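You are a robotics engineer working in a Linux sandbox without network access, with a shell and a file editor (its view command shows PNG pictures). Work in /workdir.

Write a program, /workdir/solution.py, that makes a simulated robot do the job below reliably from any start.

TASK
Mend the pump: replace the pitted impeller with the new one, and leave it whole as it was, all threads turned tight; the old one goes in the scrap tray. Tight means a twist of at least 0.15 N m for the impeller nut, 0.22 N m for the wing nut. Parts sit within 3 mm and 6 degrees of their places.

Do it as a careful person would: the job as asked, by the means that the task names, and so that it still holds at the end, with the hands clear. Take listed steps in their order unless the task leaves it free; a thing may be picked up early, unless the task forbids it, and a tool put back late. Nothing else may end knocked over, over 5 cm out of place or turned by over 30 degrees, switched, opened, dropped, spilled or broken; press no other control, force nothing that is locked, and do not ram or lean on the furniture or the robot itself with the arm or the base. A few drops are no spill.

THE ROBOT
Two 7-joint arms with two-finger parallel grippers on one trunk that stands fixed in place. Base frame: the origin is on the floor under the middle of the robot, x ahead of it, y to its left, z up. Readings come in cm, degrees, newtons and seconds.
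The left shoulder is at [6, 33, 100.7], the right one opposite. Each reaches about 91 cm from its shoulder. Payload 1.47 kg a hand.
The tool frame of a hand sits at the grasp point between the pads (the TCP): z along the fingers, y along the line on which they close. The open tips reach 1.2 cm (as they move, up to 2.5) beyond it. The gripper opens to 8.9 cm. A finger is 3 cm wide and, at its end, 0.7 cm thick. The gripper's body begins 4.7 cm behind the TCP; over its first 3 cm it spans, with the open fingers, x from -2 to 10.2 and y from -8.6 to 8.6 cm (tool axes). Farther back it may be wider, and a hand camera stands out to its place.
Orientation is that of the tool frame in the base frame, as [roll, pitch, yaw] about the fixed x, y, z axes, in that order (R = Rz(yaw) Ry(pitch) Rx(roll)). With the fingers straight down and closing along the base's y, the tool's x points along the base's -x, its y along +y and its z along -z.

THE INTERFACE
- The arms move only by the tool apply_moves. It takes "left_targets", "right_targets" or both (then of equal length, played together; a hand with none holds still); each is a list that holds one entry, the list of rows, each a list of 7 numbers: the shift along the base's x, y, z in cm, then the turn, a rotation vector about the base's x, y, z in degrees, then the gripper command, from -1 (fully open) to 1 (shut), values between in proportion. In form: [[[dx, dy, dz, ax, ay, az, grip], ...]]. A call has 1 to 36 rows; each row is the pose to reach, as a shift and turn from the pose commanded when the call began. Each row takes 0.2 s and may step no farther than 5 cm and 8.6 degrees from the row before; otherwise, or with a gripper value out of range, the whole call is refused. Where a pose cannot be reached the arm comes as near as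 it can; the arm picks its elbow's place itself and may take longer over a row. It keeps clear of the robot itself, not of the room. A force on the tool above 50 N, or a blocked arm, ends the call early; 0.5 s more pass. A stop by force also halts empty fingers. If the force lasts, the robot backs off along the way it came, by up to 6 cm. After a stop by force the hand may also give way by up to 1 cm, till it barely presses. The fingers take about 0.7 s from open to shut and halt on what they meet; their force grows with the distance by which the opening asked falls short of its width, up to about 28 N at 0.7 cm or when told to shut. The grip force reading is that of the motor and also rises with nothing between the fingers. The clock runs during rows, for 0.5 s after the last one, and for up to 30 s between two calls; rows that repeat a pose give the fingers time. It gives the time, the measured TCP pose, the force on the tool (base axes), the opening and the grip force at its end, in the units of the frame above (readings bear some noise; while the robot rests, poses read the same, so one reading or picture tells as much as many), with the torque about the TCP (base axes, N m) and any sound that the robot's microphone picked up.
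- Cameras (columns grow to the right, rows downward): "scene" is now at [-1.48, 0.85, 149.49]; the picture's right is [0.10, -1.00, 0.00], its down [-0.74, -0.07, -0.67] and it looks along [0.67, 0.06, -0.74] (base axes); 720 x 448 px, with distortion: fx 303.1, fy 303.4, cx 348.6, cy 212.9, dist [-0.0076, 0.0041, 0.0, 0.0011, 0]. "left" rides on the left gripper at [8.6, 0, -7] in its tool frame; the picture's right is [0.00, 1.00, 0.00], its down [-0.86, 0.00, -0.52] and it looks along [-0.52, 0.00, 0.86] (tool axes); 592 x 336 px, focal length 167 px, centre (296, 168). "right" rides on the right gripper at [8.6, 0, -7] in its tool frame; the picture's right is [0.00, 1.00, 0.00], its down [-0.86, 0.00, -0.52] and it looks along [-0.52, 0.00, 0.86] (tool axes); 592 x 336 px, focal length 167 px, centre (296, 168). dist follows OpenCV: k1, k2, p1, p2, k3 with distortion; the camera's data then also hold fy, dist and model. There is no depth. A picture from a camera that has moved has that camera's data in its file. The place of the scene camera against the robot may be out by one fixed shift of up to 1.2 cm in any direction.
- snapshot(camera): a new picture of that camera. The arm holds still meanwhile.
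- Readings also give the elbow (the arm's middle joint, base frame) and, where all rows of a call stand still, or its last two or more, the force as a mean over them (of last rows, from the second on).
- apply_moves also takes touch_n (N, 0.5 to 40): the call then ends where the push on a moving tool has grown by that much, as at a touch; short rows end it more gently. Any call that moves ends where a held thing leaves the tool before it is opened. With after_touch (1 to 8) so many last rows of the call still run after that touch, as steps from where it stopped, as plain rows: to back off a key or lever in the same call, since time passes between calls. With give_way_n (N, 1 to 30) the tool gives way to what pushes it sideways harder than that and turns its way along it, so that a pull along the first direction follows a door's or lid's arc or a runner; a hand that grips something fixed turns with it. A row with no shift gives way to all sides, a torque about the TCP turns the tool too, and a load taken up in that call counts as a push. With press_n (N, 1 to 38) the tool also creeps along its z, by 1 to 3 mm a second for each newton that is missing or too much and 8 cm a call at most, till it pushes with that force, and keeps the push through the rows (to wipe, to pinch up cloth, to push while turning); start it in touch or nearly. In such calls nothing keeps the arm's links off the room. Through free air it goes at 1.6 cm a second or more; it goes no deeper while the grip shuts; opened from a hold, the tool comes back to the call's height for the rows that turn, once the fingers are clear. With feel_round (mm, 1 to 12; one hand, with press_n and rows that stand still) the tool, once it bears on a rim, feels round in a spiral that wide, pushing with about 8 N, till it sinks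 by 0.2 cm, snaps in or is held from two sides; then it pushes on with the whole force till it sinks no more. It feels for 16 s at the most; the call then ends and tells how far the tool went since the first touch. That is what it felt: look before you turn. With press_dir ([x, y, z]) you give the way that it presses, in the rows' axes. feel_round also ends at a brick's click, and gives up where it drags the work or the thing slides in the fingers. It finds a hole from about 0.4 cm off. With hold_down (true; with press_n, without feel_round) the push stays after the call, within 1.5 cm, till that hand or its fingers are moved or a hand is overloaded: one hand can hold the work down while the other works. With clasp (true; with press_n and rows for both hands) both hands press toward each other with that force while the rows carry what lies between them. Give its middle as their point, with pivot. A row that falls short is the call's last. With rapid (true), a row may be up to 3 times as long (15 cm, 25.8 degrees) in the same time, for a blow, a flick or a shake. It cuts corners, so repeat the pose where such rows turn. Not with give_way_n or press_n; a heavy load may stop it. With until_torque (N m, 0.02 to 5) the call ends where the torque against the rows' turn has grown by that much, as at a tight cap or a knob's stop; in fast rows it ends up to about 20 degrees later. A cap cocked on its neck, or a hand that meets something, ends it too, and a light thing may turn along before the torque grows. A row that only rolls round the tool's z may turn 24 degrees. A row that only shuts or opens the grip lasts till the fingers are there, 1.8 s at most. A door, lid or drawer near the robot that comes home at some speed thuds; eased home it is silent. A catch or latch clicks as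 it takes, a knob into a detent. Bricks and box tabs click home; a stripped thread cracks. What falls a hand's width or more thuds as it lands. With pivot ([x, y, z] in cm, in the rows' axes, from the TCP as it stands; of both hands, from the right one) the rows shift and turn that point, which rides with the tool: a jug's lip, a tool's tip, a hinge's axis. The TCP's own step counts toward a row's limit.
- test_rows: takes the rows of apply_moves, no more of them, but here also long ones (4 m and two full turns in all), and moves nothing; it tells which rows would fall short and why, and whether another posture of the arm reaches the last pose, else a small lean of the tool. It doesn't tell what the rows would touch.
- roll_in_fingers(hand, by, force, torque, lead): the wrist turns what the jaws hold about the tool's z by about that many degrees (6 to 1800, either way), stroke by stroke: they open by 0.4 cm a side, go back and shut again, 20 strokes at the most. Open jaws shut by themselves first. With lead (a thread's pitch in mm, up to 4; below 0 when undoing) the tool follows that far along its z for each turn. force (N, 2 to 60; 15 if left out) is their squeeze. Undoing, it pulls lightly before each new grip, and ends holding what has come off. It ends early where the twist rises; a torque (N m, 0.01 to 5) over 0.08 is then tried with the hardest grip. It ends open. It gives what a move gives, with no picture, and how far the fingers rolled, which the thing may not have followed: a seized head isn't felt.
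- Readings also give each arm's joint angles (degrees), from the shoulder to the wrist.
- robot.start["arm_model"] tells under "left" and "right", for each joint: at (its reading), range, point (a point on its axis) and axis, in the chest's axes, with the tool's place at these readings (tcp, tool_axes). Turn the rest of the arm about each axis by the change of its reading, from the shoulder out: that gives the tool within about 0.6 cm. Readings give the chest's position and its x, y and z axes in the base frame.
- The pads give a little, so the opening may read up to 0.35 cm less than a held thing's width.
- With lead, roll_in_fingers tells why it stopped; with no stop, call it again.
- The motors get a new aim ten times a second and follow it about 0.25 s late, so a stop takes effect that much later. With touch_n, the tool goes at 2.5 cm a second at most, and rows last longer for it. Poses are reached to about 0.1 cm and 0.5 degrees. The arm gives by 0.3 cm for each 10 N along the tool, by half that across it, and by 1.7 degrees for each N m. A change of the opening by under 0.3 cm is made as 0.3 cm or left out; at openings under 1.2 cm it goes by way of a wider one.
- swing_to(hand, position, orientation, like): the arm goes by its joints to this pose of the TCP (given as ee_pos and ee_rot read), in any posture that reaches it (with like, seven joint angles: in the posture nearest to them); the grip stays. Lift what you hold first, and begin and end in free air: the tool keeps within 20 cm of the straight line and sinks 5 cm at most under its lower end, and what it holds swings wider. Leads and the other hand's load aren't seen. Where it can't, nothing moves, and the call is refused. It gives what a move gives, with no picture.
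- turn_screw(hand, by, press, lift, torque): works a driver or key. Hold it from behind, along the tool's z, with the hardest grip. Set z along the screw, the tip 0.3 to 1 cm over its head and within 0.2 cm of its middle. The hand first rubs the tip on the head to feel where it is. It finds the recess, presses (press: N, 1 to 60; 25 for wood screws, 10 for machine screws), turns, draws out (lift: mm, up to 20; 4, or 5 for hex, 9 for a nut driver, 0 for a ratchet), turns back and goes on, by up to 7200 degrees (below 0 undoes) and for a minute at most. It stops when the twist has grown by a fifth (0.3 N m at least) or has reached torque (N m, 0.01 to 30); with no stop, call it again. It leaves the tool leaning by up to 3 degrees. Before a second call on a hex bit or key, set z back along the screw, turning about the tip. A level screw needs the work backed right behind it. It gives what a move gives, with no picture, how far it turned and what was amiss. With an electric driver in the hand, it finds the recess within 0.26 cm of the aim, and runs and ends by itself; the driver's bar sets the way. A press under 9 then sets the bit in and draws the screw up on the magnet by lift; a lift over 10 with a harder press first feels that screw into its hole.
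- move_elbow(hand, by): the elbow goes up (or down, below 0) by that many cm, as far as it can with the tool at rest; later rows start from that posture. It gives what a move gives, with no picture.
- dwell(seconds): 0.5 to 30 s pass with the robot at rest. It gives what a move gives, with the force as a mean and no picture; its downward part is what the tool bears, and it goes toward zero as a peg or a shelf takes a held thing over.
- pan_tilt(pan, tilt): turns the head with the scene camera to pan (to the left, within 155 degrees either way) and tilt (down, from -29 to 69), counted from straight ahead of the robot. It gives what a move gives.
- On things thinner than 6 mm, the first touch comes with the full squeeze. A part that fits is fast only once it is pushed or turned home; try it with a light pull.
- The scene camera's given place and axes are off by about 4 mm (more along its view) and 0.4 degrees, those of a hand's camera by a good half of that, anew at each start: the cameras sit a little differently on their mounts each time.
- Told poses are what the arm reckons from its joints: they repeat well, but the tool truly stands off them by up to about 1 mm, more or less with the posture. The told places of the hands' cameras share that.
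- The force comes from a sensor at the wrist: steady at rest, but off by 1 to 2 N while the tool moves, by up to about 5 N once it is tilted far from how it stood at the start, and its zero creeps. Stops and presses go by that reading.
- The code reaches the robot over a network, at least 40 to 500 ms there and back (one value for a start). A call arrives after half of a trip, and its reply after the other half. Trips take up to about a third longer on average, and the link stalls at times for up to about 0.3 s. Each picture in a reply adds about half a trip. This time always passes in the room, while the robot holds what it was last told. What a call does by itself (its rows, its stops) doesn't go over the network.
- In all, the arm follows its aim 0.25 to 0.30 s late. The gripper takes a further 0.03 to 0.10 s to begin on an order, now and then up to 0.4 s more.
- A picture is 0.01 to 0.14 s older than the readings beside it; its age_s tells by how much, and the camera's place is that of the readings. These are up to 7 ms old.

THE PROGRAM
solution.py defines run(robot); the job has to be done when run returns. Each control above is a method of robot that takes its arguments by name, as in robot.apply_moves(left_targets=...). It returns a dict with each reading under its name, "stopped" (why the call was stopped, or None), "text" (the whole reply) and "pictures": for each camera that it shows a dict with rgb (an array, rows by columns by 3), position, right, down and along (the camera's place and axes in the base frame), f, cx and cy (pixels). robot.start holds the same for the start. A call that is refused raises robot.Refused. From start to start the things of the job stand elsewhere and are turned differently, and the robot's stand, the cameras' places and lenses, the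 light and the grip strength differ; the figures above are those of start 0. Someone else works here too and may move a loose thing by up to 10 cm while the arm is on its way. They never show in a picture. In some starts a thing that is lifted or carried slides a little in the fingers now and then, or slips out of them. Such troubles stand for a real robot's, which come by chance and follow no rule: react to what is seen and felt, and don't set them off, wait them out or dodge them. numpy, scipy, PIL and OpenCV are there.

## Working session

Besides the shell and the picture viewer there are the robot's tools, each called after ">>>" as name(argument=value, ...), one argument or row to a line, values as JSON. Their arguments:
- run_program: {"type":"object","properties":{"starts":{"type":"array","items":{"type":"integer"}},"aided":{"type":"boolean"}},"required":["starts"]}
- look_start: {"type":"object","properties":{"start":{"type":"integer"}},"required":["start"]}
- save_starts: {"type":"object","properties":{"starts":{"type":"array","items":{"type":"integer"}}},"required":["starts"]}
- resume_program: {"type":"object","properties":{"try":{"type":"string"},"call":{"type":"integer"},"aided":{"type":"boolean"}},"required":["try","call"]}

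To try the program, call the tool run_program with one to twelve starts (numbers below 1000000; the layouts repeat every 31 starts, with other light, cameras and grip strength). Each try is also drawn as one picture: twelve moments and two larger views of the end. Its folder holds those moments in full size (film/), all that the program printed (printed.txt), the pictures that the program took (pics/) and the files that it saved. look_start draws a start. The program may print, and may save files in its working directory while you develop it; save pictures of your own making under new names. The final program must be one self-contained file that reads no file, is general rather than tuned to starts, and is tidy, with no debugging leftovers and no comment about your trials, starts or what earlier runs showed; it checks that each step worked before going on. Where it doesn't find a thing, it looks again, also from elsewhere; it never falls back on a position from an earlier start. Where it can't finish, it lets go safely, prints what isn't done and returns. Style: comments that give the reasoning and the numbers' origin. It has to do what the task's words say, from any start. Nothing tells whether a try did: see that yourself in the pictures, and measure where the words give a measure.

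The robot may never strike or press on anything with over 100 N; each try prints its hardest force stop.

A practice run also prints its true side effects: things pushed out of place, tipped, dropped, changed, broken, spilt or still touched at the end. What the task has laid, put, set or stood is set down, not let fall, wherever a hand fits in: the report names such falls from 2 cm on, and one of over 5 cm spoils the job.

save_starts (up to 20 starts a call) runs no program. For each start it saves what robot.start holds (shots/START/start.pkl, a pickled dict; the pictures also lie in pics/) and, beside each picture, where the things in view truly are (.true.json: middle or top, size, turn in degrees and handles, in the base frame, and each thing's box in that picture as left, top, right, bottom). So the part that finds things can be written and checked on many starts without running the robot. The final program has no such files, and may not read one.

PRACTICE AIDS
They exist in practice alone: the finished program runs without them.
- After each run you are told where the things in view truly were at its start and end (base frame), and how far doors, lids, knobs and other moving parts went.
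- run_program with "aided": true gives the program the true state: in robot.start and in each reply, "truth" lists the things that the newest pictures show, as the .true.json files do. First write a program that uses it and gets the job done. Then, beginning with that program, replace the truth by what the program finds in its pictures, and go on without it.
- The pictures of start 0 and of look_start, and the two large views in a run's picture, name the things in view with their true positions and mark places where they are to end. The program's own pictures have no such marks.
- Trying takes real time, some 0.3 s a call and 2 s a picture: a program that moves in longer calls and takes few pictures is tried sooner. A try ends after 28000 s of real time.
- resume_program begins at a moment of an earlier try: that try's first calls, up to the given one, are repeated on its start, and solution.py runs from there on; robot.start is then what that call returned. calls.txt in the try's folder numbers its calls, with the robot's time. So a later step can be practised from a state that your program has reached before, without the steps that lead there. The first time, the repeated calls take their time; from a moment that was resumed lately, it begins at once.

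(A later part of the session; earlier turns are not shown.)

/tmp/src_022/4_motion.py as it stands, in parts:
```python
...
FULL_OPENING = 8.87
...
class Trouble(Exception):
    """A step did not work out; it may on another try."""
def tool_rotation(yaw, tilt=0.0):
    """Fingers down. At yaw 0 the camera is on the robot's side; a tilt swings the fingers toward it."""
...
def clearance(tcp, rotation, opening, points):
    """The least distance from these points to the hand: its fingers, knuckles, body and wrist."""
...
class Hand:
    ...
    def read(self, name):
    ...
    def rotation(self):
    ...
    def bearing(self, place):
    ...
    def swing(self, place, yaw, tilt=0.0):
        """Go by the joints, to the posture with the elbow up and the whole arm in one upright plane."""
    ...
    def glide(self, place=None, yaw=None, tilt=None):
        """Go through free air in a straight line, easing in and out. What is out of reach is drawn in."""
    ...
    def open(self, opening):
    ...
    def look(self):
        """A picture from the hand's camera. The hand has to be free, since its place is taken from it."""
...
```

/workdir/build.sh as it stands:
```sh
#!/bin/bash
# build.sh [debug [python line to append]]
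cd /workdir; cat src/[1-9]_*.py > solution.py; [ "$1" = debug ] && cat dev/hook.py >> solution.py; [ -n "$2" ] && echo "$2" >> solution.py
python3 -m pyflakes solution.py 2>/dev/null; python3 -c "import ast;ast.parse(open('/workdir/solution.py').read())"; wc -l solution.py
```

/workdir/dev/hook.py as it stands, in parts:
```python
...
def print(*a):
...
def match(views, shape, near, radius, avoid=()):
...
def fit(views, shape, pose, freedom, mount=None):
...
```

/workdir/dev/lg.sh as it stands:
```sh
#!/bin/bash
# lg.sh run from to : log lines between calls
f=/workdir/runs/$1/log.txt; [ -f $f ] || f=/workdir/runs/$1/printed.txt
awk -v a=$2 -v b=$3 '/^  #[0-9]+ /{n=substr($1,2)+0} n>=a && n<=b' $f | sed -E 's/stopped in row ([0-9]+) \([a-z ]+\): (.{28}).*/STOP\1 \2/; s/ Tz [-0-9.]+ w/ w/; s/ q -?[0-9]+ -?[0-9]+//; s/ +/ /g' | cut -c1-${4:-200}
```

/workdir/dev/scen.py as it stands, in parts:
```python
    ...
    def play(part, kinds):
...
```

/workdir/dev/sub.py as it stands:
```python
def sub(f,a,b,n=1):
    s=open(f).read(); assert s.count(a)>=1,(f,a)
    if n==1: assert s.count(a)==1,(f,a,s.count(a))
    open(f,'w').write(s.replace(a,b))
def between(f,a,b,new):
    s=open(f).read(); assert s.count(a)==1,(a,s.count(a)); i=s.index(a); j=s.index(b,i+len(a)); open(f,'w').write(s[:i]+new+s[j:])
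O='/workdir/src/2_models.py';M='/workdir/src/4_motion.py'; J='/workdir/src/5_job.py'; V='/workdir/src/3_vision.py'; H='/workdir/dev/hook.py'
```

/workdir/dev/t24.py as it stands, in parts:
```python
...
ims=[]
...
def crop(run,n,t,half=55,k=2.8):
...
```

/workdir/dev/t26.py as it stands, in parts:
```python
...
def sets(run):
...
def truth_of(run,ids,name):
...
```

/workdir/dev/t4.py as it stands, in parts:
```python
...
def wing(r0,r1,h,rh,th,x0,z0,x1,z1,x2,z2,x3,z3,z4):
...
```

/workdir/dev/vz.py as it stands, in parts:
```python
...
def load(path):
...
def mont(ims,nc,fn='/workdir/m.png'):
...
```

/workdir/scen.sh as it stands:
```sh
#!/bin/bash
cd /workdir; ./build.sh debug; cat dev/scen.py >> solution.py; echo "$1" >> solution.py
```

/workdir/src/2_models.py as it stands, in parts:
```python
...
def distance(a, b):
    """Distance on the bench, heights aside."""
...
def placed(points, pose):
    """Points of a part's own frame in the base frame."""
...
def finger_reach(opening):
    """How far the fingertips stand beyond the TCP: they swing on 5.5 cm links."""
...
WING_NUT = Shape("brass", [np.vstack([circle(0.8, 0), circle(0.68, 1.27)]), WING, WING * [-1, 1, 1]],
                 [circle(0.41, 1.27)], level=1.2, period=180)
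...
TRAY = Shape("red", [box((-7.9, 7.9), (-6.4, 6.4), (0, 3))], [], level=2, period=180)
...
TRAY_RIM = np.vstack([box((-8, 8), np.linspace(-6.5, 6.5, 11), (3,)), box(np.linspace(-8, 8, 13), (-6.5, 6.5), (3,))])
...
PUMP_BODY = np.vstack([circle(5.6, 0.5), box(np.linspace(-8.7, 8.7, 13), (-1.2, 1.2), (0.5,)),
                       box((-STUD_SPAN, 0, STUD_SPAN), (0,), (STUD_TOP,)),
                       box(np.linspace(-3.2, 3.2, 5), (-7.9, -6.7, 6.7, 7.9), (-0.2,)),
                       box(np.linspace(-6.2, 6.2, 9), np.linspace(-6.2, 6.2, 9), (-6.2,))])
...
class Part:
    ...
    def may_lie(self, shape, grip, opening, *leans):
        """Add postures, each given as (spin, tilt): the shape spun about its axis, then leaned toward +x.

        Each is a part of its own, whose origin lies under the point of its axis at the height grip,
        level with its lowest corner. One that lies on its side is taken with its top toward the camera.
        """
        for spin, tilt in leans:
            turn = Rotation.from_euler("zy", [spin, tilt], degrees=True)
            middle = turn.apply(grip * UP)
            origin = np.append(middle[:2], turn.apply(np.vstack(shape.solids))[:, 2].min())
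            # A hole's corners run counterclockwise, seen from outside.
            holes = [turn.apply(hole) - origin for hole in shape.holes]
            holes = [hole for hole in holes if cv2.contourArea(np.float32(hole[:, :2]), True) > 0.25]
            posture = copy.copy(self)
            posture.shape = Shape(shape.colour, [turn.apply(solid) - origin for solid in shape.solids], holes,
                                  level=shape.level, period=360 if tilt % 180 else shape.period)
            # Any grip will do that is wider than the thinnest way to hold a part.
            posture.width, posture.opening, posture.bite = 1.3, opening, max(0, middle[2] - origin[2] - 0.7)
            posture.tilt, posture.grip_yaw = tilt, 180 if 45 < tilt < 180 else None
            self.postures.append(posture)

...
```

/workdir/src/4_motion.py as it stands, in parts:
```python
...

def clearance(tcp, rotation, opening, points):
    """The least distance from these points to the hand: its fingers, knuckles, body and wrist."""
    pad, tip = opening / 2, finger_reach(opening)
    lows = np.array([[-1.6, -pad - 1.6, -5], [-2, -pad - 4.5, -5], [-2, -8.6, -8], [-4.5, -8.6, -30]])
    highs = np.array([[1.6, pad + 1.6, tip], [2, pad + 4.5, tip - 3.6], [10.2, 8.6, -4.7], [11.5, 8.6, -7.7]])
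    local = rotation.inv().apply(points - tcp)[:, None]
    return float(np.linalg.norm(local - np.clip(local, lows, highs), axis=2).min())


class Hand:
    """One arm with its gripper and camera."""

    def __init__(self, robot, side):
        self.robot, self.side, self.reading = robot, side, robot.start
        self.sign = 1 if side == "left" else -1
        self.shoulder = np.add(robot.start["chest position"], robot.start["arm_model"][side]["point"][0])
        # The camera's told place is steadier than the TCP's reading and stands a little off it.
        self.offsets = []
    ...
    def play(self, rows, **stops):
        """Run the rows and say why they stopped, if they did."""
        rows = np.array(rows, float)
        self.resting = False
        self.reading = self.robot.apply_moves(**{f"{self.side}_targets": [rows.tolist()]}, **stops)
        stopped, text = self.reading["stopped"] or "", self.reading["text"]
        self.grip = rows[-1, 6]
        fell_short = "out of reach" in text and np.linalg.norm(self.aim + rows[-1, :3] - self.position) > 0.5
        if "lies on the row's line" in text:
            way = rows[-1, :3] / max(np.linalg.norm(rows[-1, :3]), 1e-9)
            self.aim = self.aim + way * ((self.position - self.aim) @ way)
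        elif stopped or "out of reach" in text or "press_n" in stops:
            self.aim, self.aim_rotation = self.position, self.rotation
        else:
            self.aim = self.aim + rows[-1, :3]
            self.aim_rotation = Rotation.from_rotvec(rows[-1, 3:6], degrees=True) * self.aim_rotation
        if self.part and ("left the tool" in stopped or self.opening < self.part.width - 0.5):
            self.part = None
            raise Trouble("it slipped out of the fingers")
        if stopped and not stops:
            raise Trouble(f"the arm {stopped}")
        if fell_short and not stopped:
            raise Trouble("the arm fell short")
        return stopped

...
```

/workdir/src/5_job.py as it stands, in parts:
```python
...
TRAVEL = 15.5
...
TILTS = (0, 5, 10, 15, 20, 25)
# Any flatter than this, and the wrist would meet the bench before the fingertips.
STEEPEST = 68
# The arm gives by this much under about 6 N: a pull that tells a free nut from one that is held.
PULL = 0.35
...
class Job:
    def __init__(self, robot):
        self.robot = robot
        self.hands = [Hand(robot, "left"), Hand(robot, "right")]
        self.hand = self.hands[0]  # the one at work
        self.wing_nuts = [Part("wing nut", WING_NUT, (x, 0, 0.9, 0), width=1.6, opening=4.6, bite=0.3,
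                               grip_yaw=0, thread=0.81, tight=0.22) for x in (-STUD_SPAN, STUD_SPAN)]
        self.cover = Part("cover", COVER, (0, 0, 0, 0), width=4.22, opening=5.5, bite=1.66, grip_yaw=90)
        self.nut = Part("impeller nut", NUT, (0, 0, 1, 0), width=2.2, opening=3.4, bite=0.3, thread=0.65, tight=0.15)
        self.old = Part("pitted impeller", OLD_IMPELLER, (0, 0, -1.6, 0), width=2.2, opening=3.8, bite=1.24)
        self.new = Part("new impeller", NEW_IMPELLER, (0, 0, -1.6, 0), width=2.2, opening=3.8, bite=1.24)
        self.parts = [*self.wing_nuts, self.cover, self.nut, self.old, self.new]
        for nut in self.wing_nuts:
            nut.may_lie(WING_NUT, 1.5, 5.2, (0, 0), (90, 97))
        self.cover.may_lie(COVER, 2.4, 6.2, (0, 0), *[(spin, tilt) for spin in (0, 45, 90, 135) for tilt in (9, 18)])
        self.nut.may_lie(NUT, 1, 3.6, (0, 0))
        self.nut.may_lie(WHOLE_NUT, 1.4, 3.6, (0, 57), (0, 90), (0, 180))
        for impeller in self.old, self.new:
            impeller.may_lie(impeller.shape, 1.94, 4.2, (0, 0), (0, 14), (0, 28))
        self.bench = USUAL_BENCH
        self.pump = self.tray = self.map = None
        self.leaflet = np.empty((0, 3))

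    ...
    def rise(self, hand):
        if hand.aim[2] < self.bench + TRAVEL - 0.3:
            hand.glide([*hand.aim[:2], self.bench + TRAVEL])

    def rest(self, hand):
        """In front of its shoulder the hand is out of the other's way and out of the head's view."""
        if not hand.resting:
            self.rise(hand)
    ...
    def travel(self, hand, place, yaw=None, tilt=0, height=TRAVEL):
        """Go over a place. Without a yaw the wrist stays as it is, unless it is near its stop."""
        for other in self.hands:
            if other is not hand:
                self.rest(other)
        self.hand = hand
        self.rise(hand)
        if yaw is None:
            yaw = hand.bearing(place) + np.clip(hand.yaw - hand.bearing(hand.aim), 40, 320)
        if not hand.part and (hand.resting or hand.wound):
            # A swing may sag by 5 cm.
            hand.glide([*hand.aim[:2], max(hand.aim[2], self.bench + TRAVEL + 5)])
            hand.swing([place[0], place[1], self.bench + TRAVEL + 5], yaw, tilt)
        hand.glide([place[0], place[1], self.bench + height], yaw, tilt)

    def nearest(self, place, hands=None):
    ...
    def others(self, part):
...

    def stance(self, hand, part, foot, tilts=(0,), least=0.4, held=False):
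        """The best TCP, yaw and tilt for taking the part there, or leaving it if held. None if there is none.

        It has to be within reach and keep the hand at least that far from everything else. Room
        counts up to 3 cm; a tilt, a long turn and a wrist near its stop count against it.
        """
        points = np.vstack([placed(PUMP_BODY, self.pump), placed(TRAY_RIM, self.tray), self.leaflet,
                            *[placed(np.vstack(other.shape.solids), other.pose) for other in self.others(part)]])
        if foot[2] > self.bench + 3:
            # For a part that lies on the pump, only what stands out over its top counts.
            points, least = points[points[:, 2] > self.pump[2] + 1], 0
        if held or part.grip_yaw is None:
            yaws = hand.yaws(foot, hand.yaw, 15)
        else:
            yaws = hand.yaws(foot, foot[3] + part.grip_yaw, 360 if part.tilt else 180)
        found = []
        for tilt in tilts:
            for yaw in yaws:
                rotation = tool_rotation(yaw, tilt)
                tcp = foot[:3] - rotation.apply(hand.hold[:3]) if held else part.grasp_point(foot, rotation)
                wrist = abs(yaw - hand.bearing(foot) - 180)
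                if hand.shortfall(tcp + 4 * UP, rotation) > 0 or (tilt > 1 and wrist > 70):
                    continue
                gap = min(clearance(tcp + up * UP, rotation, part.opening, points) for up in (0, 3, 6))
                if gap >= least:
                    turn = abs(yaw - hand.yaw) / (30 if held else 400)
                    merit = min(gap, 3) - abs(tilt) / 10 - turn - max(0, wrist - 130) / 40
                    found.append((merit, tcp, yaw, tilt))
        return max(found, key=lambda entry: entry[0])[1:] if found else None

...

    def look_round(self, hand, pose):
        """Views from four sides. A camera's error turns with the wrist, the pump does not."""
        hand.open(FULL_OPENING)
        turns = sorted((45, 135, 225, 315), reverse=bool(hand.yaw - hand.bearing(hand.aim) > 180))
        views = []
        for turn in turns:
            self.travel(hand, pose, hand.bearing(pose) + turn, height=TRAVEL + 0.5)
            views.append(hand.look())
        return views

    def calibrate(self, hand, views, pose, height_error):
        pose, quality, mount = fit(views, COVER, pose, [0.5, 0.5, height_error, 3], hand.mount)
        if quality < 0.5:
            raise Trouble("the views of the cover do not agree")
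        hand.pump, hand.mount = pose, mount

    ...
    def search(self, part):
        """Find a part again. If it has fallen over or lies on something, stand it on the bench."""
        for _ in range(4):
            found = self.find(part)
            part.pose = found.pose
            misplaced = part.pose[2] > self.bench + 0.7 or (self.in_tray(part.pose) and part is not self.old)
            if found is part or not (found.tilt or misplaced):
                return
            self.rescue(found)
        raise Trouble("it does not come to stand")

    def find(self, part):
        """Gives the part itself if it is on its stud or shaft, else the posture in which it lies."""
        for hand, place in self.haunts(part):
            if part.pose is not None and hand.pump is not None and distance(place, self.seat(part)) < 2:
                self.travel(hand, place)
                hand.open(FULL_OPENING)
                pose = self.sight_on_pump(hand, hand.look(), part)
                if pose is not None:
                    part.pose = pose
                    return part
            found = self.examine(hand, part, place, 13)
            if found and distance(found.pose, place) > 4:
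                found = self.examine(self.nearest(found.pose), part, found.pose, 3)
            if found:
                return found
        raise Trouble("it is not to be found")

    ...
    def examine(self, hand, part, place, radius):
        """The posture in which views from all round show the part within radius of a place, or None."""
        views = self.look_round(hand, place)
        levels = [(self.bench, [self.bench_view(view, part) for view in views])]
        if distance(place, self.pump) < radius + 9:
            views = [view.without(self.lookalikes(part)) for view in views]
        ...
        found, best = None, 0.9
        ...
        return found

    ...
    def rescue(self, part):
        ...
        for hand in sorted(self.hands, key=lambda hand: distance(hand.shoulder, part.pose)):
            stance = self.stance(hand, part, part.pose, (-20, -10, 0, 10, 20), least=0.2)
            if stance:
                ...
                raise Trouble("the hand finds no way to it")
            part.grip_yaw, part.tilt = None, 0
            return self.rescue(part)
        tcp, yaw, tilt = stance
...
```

```bash
cd /workdir; cat > /tmp/ed2.py <<'E'
exec(open('/workdir/dev/sub.py').read())
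# ---- models
sub(O,'''            # Any grip will do that is wider than the thinnest way to hold a part.
            posture.width, posture.opening, posture.bite = 1.3, opening, max(0, middle[2] - origin[2] - 0.7)
            posture.tilt, posture.grip_yaw = tilt, 180 if 45 < tilt < 180 else None
''','''            posture.tilt, posture.opening, posture.bite = tilt, opening, max(0, middle[2] - origin[2] - 0.7)
            if tilt:
                posture.grip_yaw = 180 if 45 < tilt < 180 else None
''')
sub(J,'''            nut.may_lie(WING_NUT, 1.5, 5.2, (0, 0), (90, 97))
''','''            nut.may_lie(WING_NUT, 1, 3, (0, 0))
            nut.may_lie(WING_NUT, 1.5, 5.2, (90, 97))
''')
# ---- motion
between(M,'def clearance(','class Hand:','''def clearance(tcp, rotation, opening, points):
    """The least distance from these points to the hand's fingers, knuckles, body and wrist; below 0 inside."""
    pad, tip = opening / 2, finger_reach(opening)
    lows = np.array([[-1.6, -pad - 1.6, -5], [-2, -pad - 4.5, -5], [-2, -8.6, -8], [-4.5, -8.6, -30]])
    highs = np.array([[1.6, pad + 1.6, tip], [2, pad + 4.5, tip - 3.6], [10.2, 8.6, -4.7], [11.5, 8.6, -7.7]])
    local = rotation.inv().apply(points - tcp)[:, None]
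    beyond = np.maximum(lows - local, local - highs)
    return float((np.linalg.norm(np.maximum(beyond, 0), axis=2) + np.minimum(beyond.max(2), 0)).min())


''')
sub(M,'''        if self.part and ("left the tool" in stopped or self.opening < self.part.width - 0.5):
            self.part = None
            raise Trouble("it slipped out of the fingers")
''','''        if self.part and ("left the tool" in stopped or self.opening < 0.25):
            # Once the fingers have shut it shows whether they still have it, if only by a wing.
            part, self.part = self.part, None
            self.play([[0, 0, 0, 0, 0, 0, 1]] * 3)
            self.part = part if self.opening > 0.25 else None
            raise Trouble("it has shifted in the fingers" if self.part else "it slipped out of the fingers")
''')
# ---- job
sub(J,'''        if not hand.part and (hand.resting or hand.wound):
            # A swing may sag by 5 cm.
''','''        # Between upright and steep the wrist passes its dead point, so that too goes by the joints.
        if abs(tilt - hand.tilt) > 40 or not hand.part and (hand.resting or hand.wound):
            # A swing may sag by 5 cm.
''')
sub(J,'''    def stance(self''','''    def obstacles(self, part):
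        return np.vstack([placed(PUMP_BODY, self.pump), placed(TRAY_RIM, self.tray), self.leaflet,
                          *[placed(np.vstack(other.shape.solids), other.pose) for other in self.others(part)]])

    def stance(self''')
between(J,'''        points = np.vstack([placed(PUMP_BODY, self.pump)''','''        if held or part.grip_yaw is None:''','''        points = self.obstacles(part)
        if foot[2] > self.bench + 3:
            # For a part that lies on the pump, only what stands out over its top counts.
            points, least = points[points[:, 2] > self.pump[2] + 1], -2
''')
sub(J,'(tilt > 1 and wrist > 70)','(tilt > 1 and wrist > (8 if tilt > 40 else 70))')
between(J,'    def look_round(self','    def calibrate(','''    def look_round(self, hand, place, opening=FULL_OPENING, height=TRAVEL + 0.5):
        """Views from four sides. A camera's error turns with the wrist, what it sees does not."""
        hand.open(opening)
        views = []
        for turn in sorted((45, 135, 225, 315), reverse=bool(hand.yaw - hand.bearing(hand.aim) > 180)):
            self.travel(hand, place, hand.bearing(place) + turn, height=max(height, TRAVEL))
            if height < TRAVEL:
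                hand.glide([*place[:2], self.bench + height])
            views.append(hand.look())
        return views

''')
sub(J,'''            if found and distance(found.pose, place) > 4:
                found = self.examine(self.nearest(found.pose), part, found.pose, 3)
''','''            if found and (part is self.nut or distance(found.pose, place) > 4):
                found = self.examine(self.nearest(found.pose), part, found.pose, 2)
''')
sub(J,'''        views = self.look_round(hand, place)
        levels =''','''        # Which end of the impeller nut is its collar shows only from close by.
        low = np.append(place[:2], self.bench + 8)
        close = radius < 3 and part is self.nut and all(
            clearance(low, tool_rotation(yaw), 4, self.obstacles(part)) > 0.5 for yaw in range(0, 360, 20))
        views = self.look_round(hand, place, 4, 8) if close else self.look_round(hand, place)
        if distance(place, self.tray) < 20:
            score, pose = match(views, TRAY, self.tray, 3)
            if score > 0.4:
                self.tray, _, _ = fit(views, TRAY, pose, [0.5, 0.5, 0, 5])
        levels =''')
sub(J,'(-20, -10, 0, 10, 20), least=0.2)','(-20, -10, 0, 10, 20), least=-0.5)')
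sub(J,'''            part.grip_yaw, part.tilt = None, 0
''','''            part.grip_yaw, part.tilt, part.opening = None, 0, max(part.opening, 5.2)
''')
sub(J,'''        for _ in range(4):
            found = self.find(part)''','''        for _ in range(6):
            found = self.find(part)''')
E
python3 /tmp/ed2.py; ./scen.sh 'PLAN={"nut":["tip","tip","housing","rim"]}'
```

```text
1565 solution.py
```

>>> run_program(
  starts=[5,7,13,22],
  aided=true,
)

```text
start 5: the program ran to its end; ended at 438 s after 174 calls; force stops 0; side effects: none; picture: runs/026_start5/film.png
truly, at the start (base frame, cm): new impeller middle [63.4, -24.2, 75.3], turned 162.0 degrees; pump cover middle [68.0, -10.0, 83.2], turned -90.0 degrees; wing nut middle [68.0, -3.2, 83.4], turned -90.0 degrees; wing nut middle [68.0, -16.8, 83.4], turned -90.0 degrees; scrap tray top [64.2, 5.0, 74.4], turned 12.0 degrees; scrap tray middle [64.2, 5.0, 75.5], turned 12.0 degrees
truly, at the end (base frame, cm): new impeller middle [63.4, -24.2, 75.3], turned 162.0 degrees; pump cover middle [62.5, -42.5, 75.8], turned -90.0 degrees; impeller nut middle [53.5, -10.7, 74.8], turned 59.0 degrees; wing nut middle [53.6, -3.4, 75.1], turned 175.0 degrees; wing nut middle [55.0, -18.5, 75.1], turned -107.0 degrees; pitted impeller middle [68.0, -10.0, 81.1], turned -90.0 degrees; scrap tray top [64.2, 5.0, 74.4], turned 12.0 degrees
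[#165] SETUP FAILED e_pos"], r[h + "_ee_rot"], r[h + "_joint angles"]); return r
           ~~~~~~~~~~~~^^
Refused: it found no way there; nothing moved

[#173] END t 438.2

start 7: the program ran to its end; ended at 435 s after 192 calls; force stops 0; side effects: none; picture: runs/026_start7/film.png
truly, at the start (base frame, cm): new impeller middle [60.4, -11.8, 75.3], turned -15.0 degrees; pump cover middle [68.0, 0.0, 83.2], turned -90.0 degrees; wing nut middle [68.0, 6.8, 83.4], turned -90.0 degrees; wing nut middle [68.0, -6.8, 83.4], turned -90.0 degrees; scrap tray top [60.3, 15.1, 74.4], turned 17.0 degrees; scrap tray middle [60.3, 15.1, 75.5], turned 17.0 degrees
truly, at the end (base frame, cm): new impeller middle [60.4, -11.8, 75.3], turned -15.0 degrees; pump cover middle [70.0, 36.9, 75.8], turned -90.0 degrees; impeller nut middle [52.1, -2.9, 74.8], turned 152.0 degrees; wing nut middle [55.0, 28.0, 75.1], turned 86.0 degrees; wing nut middle [73.1, -16.9, 75.1], turned -21.0 degrees; pitted impeller middle [68.0, 0.0, 81.1], turned -90.0 degrees; scrap tray top [60.3, 15.1, 74.4], turned 17.0 degrees; scrap tray middle [60.3, 15.1, 75.5], turned 17.0 degrees
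[#182] SETUP FAILED e_pos"], r[h + "_ee_rot"], r[h + "_joint angles"]); return r
           ~~~~~~~~~~~~^^
Refused: it found no way there; nothing moved

[#191] END t 435.1

start 13: the program ran to its end; ended at 445 s after 173 calls; force stops 0; side effects: none; picture: runs/026_start13/film.png
truly, at the start (base frame, cm): new impeller middle [56.0, -9.2, 75.3], turned 10.0 degrees; pump cover middle [68.0, -10.0, 83.2], turned -90.0 degrees; impeller nut middle [68.0, -10.0, 83.2], turned -90.0 degrees; wing nut middle [68.0, -3.2, 83.4], turned -90.0 degrees; wing nut middle [68.0, -16.8, 83.4], turned -90.0 degrees; scrap tray top [70.1, 18.6, 74.4], turned -84.0 degrees
truly, at the end (base frame, cm): new impeller middle [56.0, -9.2, 75.3], turned 10.0 degrees; pump cover middle [65.5, -42.4, 75.8], turned -90.0 degrees; impeller nut middle [55.2, -21.5, 74.8], turned 165.0 degrees; wing nut middle [58.0, 4.1, 75.1], turned 85.0 degrees; wing nut middle [62.5, -25.9, 75.1], turned -80.0 degrees; pitted impeller middle [68.0, -10.0, 81.1], turned -90.0 degrees; scrap tray top [70.1, 18.6, 74.4], turned -84.0 degrees
[#164] SETUP FAILED e_pos"], r[h + "_ee_rot"], r[h + "_joint angles"]); return r
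           ~~~~~~~~~~~~^^
Refused: it found no way there; nothing moved

[#172] END t 444.5

start 22: the program ran to its end; ended at 669 s after 321 calls; force stops 0; side effects: none; picture: runs/026_start22/film.png
truly, at the start (base frame, cm): new impeller middle [67.3, -20.5, 75.3], turned -71.0 degrees; pump cover middle [68.0, -10.0, 83.2], turned -90.0 degrees; impeller nut middle [68.0, -10.0, 83.2], turned -90.0 degrees; wing nut middle [68.0, -3.2, 83.4], turned -90.0 degrees; wing nut middle [68.0, -16.8, 83.4], turned -90.0 degrees; scrap tray top [68.0, 16.8, 74.4], turned -62.0 degrees; scrap tray middle [68.0, 16.8, 75.5], turned -62.0 degrees
truly, at the end (base frame, cm): new impeller middle [67.3, -20.5, 75.3], turned -71.0 degrees; pump cover middle [61.0, -39.5, 75.8], turned -90.0 degrees; impeller nut middle [51.4, -7.4, 74.8], turned 87.0 degrees; wing nut middle [56.5, 2.5, 75.1], turned 95.0 degrees; wing nut middle [53.4, -18.5, 75.1], turned 157.0 degrees; pitted impeller middle [68.0, -10.0, 81.1], turned -90.0 degrees; scrap tray top [68.0, 16.8, 74.4], turned -62.0 degrees; scrap tray middle [68.0, 16.8, 75.5], turned -62.0 degrees
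[#176] SCEN impeller nut tip pump [67.98 -9.9 ] -> [((49.7, -7.8), 73.8, -60.0, 90)]
[#263] Trouble impeller nut tip it found no way there; nothing moved
[#307] Trouble impeller nut tip it found no way there; nothing moved
[#309] FAILED impeller nut tip [((51.2, -7.3), 91.7, -107.0, 0)]
[#319] END t 669.2
```

```bash
cd /workdir; cat > /tmp/ed3.py <<'E'
exec(open('/workdir/dev/sub.py').read())
sub(J,'''        # Between upright and steep the wrist passes its dead point, so that too goes by the joints.
        if abs(tilt - hand.tilt) > 40 or not hand.part and (hand.resting or hand.wound):
''','''        if tilt > STEEP or not hand.part and (hand.resting or hand.wound):
''')
sub(J,'hand.swing([place[0], place[1], self.bench + TRAVEL + 5], yaw, tilt)','hand.swing([place[0], place[1], self.bench + TRAVEL + 5], yaw, 0 if tilt > STEEP else tilt)')
sub(J,'''            hand.glide([*hand.aim[:2], self.bench + TRAVEL])

''','''            hand.glide([*hand.aim[:2], self.bench + TRAVEL])
        if hand.tilt > STEEP:
            hand.glide(tilt=0)

''')
sub(J,'''# Any flatter than this, and the wrist would meet the bench before the fingertips.
STEEPEST = 68
''','''# In a steep tilt the wrist passes its dead point, which works only with the whole arm in one plane.
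# Past the steepest, the gripper's body would meet the bench before the fingertips.
STEEP, STEEPEST = 30, 68
''')
sub(J,'''            for yaw in yaws:
''','''            for yaw in [hand.bearing(foot) + 180] if tilt > STEEP else yaws:
''')
sub(J,'(tilt > 1 and wrist > (8 if tilt > 40 else 70))','(tilt > 1 and wrist > 70)')
E
python3 /tmp/ed3.py; ./scen.sh 'PLAN={"nut":["tip","tip","housing","rim"]}'
```

```text
1567 solution.py
```

>>> run_program(
  starts=[5,7,13,22],
  aided=true,
)

```text
start 5: the program ran to its end; ended at 1585 s after 681 calls; force stops 0; side effects: none; picture: runs/027_start5/film.png
truly, at the start (base frame, cm): new impeller middle [63.4, -24.2, 75.3], turned 162.0 degrees; pump cover middle [68.0, -10.0, 83.2], turned -90.0 degrees; wing nut middle [68.0, -3.2, 83.4], turned -90.0 degrees; wing nut middle [68.0, -16.8, 83.4], turned -90.0 degrees; scrap tray top [64.2, 5.0, 74.4], turned 12.0 degrees; scrap tray middle [64.2, 5.0, 75.5], turned 12.0 degrees
truly, at the end (base frame, cm): new impeller middle [63.4, -24.2, 75.3], turned 162.0 degrees; pump cover middle [61.0, -42.6, 75.8], turned -90.0 degrees; impeller nut middle [52.7, 17.8, 75.1], turned -104.0 degrees; wing nut middle [53.6, -5.0, 75.1], turned 177.0 degrees; wing nut middle [55.0, -18.6, 75.1], turned -107.0 degrees; pitted impeller middle [68.0, -10.0, 81.1], turned -90.0 degrees; scrap tray top [64.2, 5.0, 74.4], turned 12.0 degrees
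[#175] SCEN impeller nut tip pump [ 68.01 -10.01] -> [((52.9, -27.1), 73.9, -87.0, 90)]
[#446] Trouble impeller nut tip it does not come to stand
[#669] Trouble impeller nut tip it found no way there; nothing moved
[#671] FAILED impeller nut tip [((54.0, 20.3), 91.2, -104.0, 90)]
[#680] END t 1585.3

start 7: the program ran to its end; ended at 426 s after 186 calls; force stops 0; side effects: pump nut on the floor; picture: runs/027_start7/film.png
truly, at the start (base frame, cm): new impeller middle [60.4, -11.8, 75.3], turned -15.0 degrees; pump cover middle [68.0, 0.0, 83.2], turned -90.0 degrees; wing nut middle [68.0, 6.8, 83.4], turned -90.0 degrees; wing nut middle [68.0, -6.8, 83.4], turned -90.0 degrees; scrap tray top [60.3, 15.1, 74.4], turned 17.0 degrees; scrap tray middle [60.3, 15.1, 75.5], turned 17.0 degrees
truly, at the end (base frame, cm): new impeller middle [60.4, -11.9, 75.3], turned -15.0 degrees; pump cover middle [61.0, -32.0, 75.8], turned -89.0 degrees; wing nut middle [55.0, 28.1, 75.1], turned 83.0 degrees; wing nut middle [73.1, -17.0, 75.1], turned -24.0 degrees; pitted impeller middle [68.0, 0.0, 81.1], turned -90.0 degrees; scrap tray top [60.3, 15.1, 74.4], turned 17.0 degrees; scrap tray middle [60.3, 15.1, 75.5], turned 17.0 degrees
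[#183] SETUP FAILED ^^^^^^^^^^^^^^^^^^^^^^^^^^^
  File "solution.py", line 695, in glide
    self.play(rows)
    ~~~~~~~~~^^^^^^
  File "solution.py", line 649, in play
    raise Trouble("it has shifted in the fingers" if self.part else "it slipped out of the fingers")
<run_path>.Trouble: it slipped out of the fingers

[#186] END t 425.6

start 13: the program ran to its end; ended at 1266 s after 531 calls; force stops 0; side effects: none; picture: runs/027_start13/film.png
truly, at the start (base frame, cm): new impeller middle [56.0, -9.2, 75.3], turned 10.0 degrees; pump cover middle [68.0, -10.0, 83.2], turned -90.0 degrees; impeller nut middle [68.0, -10.0, 83.2], turned -90.0 degrees; wing nut middle [68.0, -3.2, 83.4], turned -90.0 degrees; wing nut middle [68.0, -16.8, 83.4], turned -90.0 degrees; scrap tray top [70.1, 18.6, 74.4], turned -84.0 degrees
truly, at the end (base frame, cm): new impeller middle [56.0, -9.2, 75.3], turned 10.0 degrees; pump cover middle [65.5, -42.4, 75.8], turned -90.0 degrees; impeller nut middle [54.7, 14.5, 74.8], turned 167.0 degrees; wing nut middle [58.0, 4.2, 75.1], turned 89.0 degrees; wing nut middle [62.5, -25.9, 75.1], turned -79.0 degrees; pitted impeller middle [68.0, -10.0, 81.1], turned -90.0 degrees; scrap tray top [70.1, 18.6, 74.4], turned -84.0 degrees
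[#174] SCEN impeller nut tip pump [ 68.04 -10.05] -> [((54.4, -19.5), 73.9, -79.0, 90)]
[#255] Trouble impeller nut tip it slipped out of the fingers
[#525] Trouble impeller nut tip it does not come to stand
[#527] FAILED impeller nut tip [((54.7, 14.5), 74.0, 167.0, 0)]
[#531] END t 1265.7

start 22: the program ran to its end; ended at 1589 s after 728 calls; force stops 0; side effects: none; picture: runs/027_start22/film.png
truly, at the start (base frame, cm): new impeller middle [67.3, -20.5, 75.3], turned -71.0 degrees; pump cover middle [68.0, -10.0, 83.2], turned -90.0 degrees; impeller nut middle [68.0, -10.0, 83.2], turned -90.0 degrees; wing nut middle [68.0, -3.2, 83.4], turned -90.0 degrees; wing nut middle [68.0, -16.8, 83.4], turned -90.0 degrees; scrap tray top [68.0, 16.8, 74.4], turned -62.0 degrees; scrap tray middle [68.0, 16.8, 75.5], turned -62.0 degrees
truly, at the end (base frame, cm): new impeller middle [67.3, -20.5, 75.3], turned -71.0 degrees; pump cover middle [61.1, -39.6, 75.8], turned -90.0 degrees; impeller nut middle [52.1, -8.2, 74.8], turned 151.0 degrees; wing nut middle [56.6, 2.5, 75.1], turned 94.0 degrees; wing nut middle [53.5, -18.5, 75.1], turned 157.0 degrees; pitted impeller middle [68.0, -10.0, 81.1], turned -90.0 degrees; scrap tray top [68.0, 16.8, 74.4], turned -62.0 degrees; scrap tray middle [68.0, 16.8, 75.5], turned -62.0 degrees
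[#174] SCEN impeller nut tip pump [67.98 -9.9 ] -> [((50.0, -8.3), 73.8, -61.0, 90)]
[#449] Trouble impeller nut tip it does not come to stand
[#722] Trouble impeller nut tip it does not come to stand
[#724] FAILED impeller nut tip [((52.1, -8.2), 74.0, 151.0, 0)]
[#728] END t 1589.4
```

```bash
cd /workdir; cat > dev/t27.py <<'E'
exec(open('/workdir/dev/t26.py').read().split("if __name__=='__main__':\n    for run in sys")[0])
def allsets(runs,name='impeller nut'):
    out=[]
    for run in runs:
        for ids in sets(run):
            if len(ids)<4: continue
            t=truth_of(run,ids,name)
            if t:
                d=pickle.load(open(f'/workdir/runs/{run}/v{ids[0]:03d}.pkl','rb'))
                out.append((run,ids,t,d['hand'][0][2]<86))
    return out
if __name__=='__main__':
    S=[s for s in allsets(sys.argv[1:]) if s[3]]
    import collections; print(collections.Counter((s[0],s[2]['tilt']) for s in S))
    seen=collections.Counter()
    for run,ids,t,close in S:
        seen[run,t['tilt']]+=1
        if seen[run,t['tilt']]>(2 if t['tilt']==90 else 1): continue
        for n in ids: ims.append(cv2.resize(crop(run,n,t,26,3.7),(190,190)))
    mont(ims[:64],8)
E
python3 dev/t27.py 026_start22 027_start5 027_start13 027_start22; dev/lg.sh 027_start7 176 184 200;  dev/lg.sh 027_start13 248 256 200| grep -v "^ match"; dev/lg.sh 027_start5 660 670 200| grep -v "^ match"
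```

```text
Counter({('027_start22', 0): 6, ('027_start5', 90): 5, ('027_start5', 0): 5, ('027_start13', 90): 3, ('027_start13', 0): 3, ('027_start22', 90): 3, ('026_start22', 0): 2, ('027_start22', 54): 2, ('026_start22', 90): 1, ('027_start5', 55): 1, ('027_start13', 180): 1, ('027_start13', 54): 1, ('027_start22', 55): 1})
 #176 VIEW 26 fetch>pick_up>resight
 match v26 NUT near [ 53.45 -3.47 74.08 2024.99] r1.5 -> 0.76 [ 53.27 -3.47 74.08 2024.99]
 fit v26 NUT from [ 53.27 -3.47 74.08 2024.99] -> [ 53.36 -3.45 74.08 2024.99] q 0.90 
 #177 412 fetch>pick_up r n1 [-0.03 0.07 0.05 0. ] -> [53.35, -3.39, 81.34] [180.0, 0.1, 177.9] F[0.0, 0.2, -0.2] w 3.41 g 0.2 
 #178 415 fetch>pick_up r n10 [ 0. 0. -4.5 0. ] {'touch_n': 6} -> [53.35, -3.42, 76.85] [180.0, 0.1, 177.9] F[0.1, 0.3, -0.4] w 3.41 g 0.1 
 #179 VIEW 27 fetch>pick_up>resight
 match v27 NUT near [ 53.36 -3.45 74.08 2024.99] r1.5 -> 0.66 [ 53.42 -3.45 74.08 2024.99]
 fit v27 NUT from [ 53.42 -3.45 74.08 2024.99] -> [ 53.39 -3.48 74.08 2024.99] q 0.75 
 #180 416 fetch>pick_up r n1 [ 0.01 -0.07 0.02 0. ] -> [53.37, -3.51, 76.96] [179.9, 0.1, 177.9] F[-0.2, 0.0, -0.3] w 3.41 g 0.0 
 #181 417 fetch>pick_up r n1 [0. 0. 0. 0.] -> [53.36, -3.5, 76.95] [180.0, 0.1, 177.9] F[-0.1, 0.1, -0.3] w 2.16 g 27.7 
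 #182 419 fetch>pick_up>rise r n5 [ 0. 0. 12.74 0. ] -> [53.35, -3.54, 89.71] [179.9, 0.2, 177.9] F[-0.1, 0.0, -0.2] w 0.0 g 22.8 STOP5 the held thing left the tool
 T impeller nut [55.9, -9.5] foot 74.8 yaw 74.0 tilt 6
 #183 420 fetch>pick_up>rise r n3 [0. 0. 0. 0.] -> [53.36, -3.54, 89.72] [179.9, 0.1, 177.9] F[-0.1, -0.1, -0.4] w 0.0 g 23.0 
 T new impeller [60.4, -11.9] foot 74.0 yaw -15.0 tilt 0
 T impeller nut [40.5, -19.7] foot 2.4 yaw 39.0 tilt 22
SETUP FAILED ^^^^^^^^^^^^^^^^^^^^^^^^^^^
 File "solution.py", line 695, in glide
 self.play(rows)
 ~~~~~~~~~^^^^^^
 File "solution.py", line 649, in play
 raise Trouble("it has shifted in the fingers" if self.part else "it slipped out of the fingers")
<run_path>.Trouble: it slipped out of the fingers

 #184 421 let_go r n1 [0. 0. 0. 0.] -> [53.35, -3.53, 89.72] [179.9, 0.1, 177.9] F[-0.1, -0.1, -0.3] w 3.41 g 0.0 
 T impeller nut [74.2, 61.8] foot 7.7 yaw 116.0 tilt 33
 #248 620 search>rescue>travel>rise r n3 [0. 0. 7.49 0. ] -> [51.5, -0.26, 89.56] [-180.0, 0.1, 170.6] F[0.0, -0.7, -0.5] w 4.0 g 0.1 
 #249 626 search>rescue>travel r n23 [ -0.11 -0.07 0. -115.77] -> [51.4, -0.26, 89.56] [-179.9, 0.2, 54.8] F[-0.1, -0.3, -0.3] w 4.0 g 0.0 
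 #250 631 search>rescue>travel r n23 [ -0.11 -0.07 0. -115.77] -> [51.25, -0.39, 89.61] [-179.8, 0.1, -60.8] F[-0.2, -0.3, -0.4] w 4.0 g 0.1 
 #251 633 search>rescue r n1 [0. 0. 0. 0.] -> [51.25, -0.39, 89.61] [-179.8, 0.1, -60.8] F[-0.2, -0.1, -0.4] w 3.6 g 0.0 
 #252 634 search>rescue r n4 [ 0. 0. -8.18 -0. ] -> [51.24, -0.39, 81.36] [-179.9, 0.1, -60.8] F[-0.3, -0.1, -0.3] w 3.6 g 0.0 
 #253 639 search>rescue r n18 [ 0. 0. -4.5 0. ] {'touch_n': 5} -> [51.28, -0.41, 76.88] [-179.9, 0.1, -60.8] F[-0.5, -0.2, -0.1] w 3.6 g 0.1 
 T impeller nut [56.3, 7.3] foot 74.0 yaw 66.0 tilt 0
 #254 640 search>rescue r n1 [0. 0. 0. 0.] -> [51.27, -0.41, 76.89] [-179.9, 0.1, -60.8] F[-0.2, -0.2, -0.1] w 0.0 g 21.9 
 #255 642 search>rescue r n3 [0. 0. 0. 0.] -> [51.27, -0.41, 76.89] [-179.9, 0.1, -60.8] F[-0.1, -0.1, -0.1] w 0.0 g 21.4 
Trouble impeller nut tip it slipped out of the fingers
 #256 643 let_go r n1 [0. 0. 0. 0.] -> [51.27, -0.41, 76.89] [-179.9, 0.1, -60.8] F[-0.2, -0.2, -0.1] w 3.41 g 0.1 
 #660 1549 swing right [52.89 20.55 94.58] [52.89, 20.54, 94.63] [-180.0, 10.0, 165.6] [51.7, 55.1, 0.3, 39.0, -9.5, 81.9, -112.7]
 #661 1550 search>rescue>travel r n2 [ 0.35 0.44 -5.05 -0. ] -> [53.28, 21.02, 89.64] [-180.0, 10.0, 165.5] F[0.6, 0.4, 0.8] w 8.89 g 0.0 
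 #662 1551 search>rescue r n1 [0. 0. 0. 0.] -> [53.25, 20.98, 89.52] [-180.0, 10.0, 165.5] F[0.4, 0.1, 0.2] w 3.64 g 0.0 
 #663 1553 search>rescue r n4 [ 0. 0. -7.95 0. ] -> [53.22, 20.98, 81.57] [-179.9, 10.0, 165.5] F[0.5, 0.1, 0.3] w 3.64 g 0.0 
 #664 1558 search>rescue r n18 [ 0. 0. -4.5 0. ] {'touch_n': 5} -> [53.21, 20.98, 77.07] [-180.0, 10.0, 165.5] F[0.7, 0.0, 0.3] w 3.64 g 0.0 
 #665 1559 search>rescue r n1 [0. 0. 0. 0.] -> [53.2, 20.97, 77.07] [-180.0, 9.9, 165.5] F[0.5, 0.1, 0.3] w 2.17 g 28.2 
 T impeller nut [54.3, 20.7] foot 73.8 yaw -104.0 tilt 90
 #666 1561 search>rescue r n9 [0. 0. 4. 0.] {'touch_n': 15} -> [53.19, 21.0, 81.12] [-180.0, 9.9, 165.5] F[0.6, -0.1, -0.1] w 2.17 g 27.6 
 T impeller nut [54.3, 20.7] foot 77.8 yaw -104.0 tilt 90
 #667 1563 search>rescue>park>rise r n4 [0. 0. 8.45 0. ] -> [53.24, 20.96, 89.55] [-180.0, 9.9, 165.5] F[0.6, 0.2, 0.3] w 2.17 g 28.4 
 T impeller nut [54.3, 20.7] foot 86.3 yaw -104.0 tilt 90
 T impeller nut [54.4, 20.7] foot 86.2 yaw -104.0 tilt 90
 #668 VIEW 123 search>rescue>park>overview
 #669 1565 search>rescue>park>set_down>travel r n2 [-0.38 -0.43 5. 0. ] -> [52.85, 20.58, 94.54] [-180.0, 10.0, 165.5] F[0.4, 0.0, 0.5] w 2.17 g 28.1 
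 T impeller nut [54.0, 20.3] foot 91.3 yaw -104.0 tilt 90
Trouble impeller nut tip it found no way there; nothing moved
FAILED impeller nut tip [((54.0, 20.3), 91.2, -104.0, 90)]
 T impeller nut [54.0, 20.3] foot 91.2 yaw -104.0 tilt 90
```

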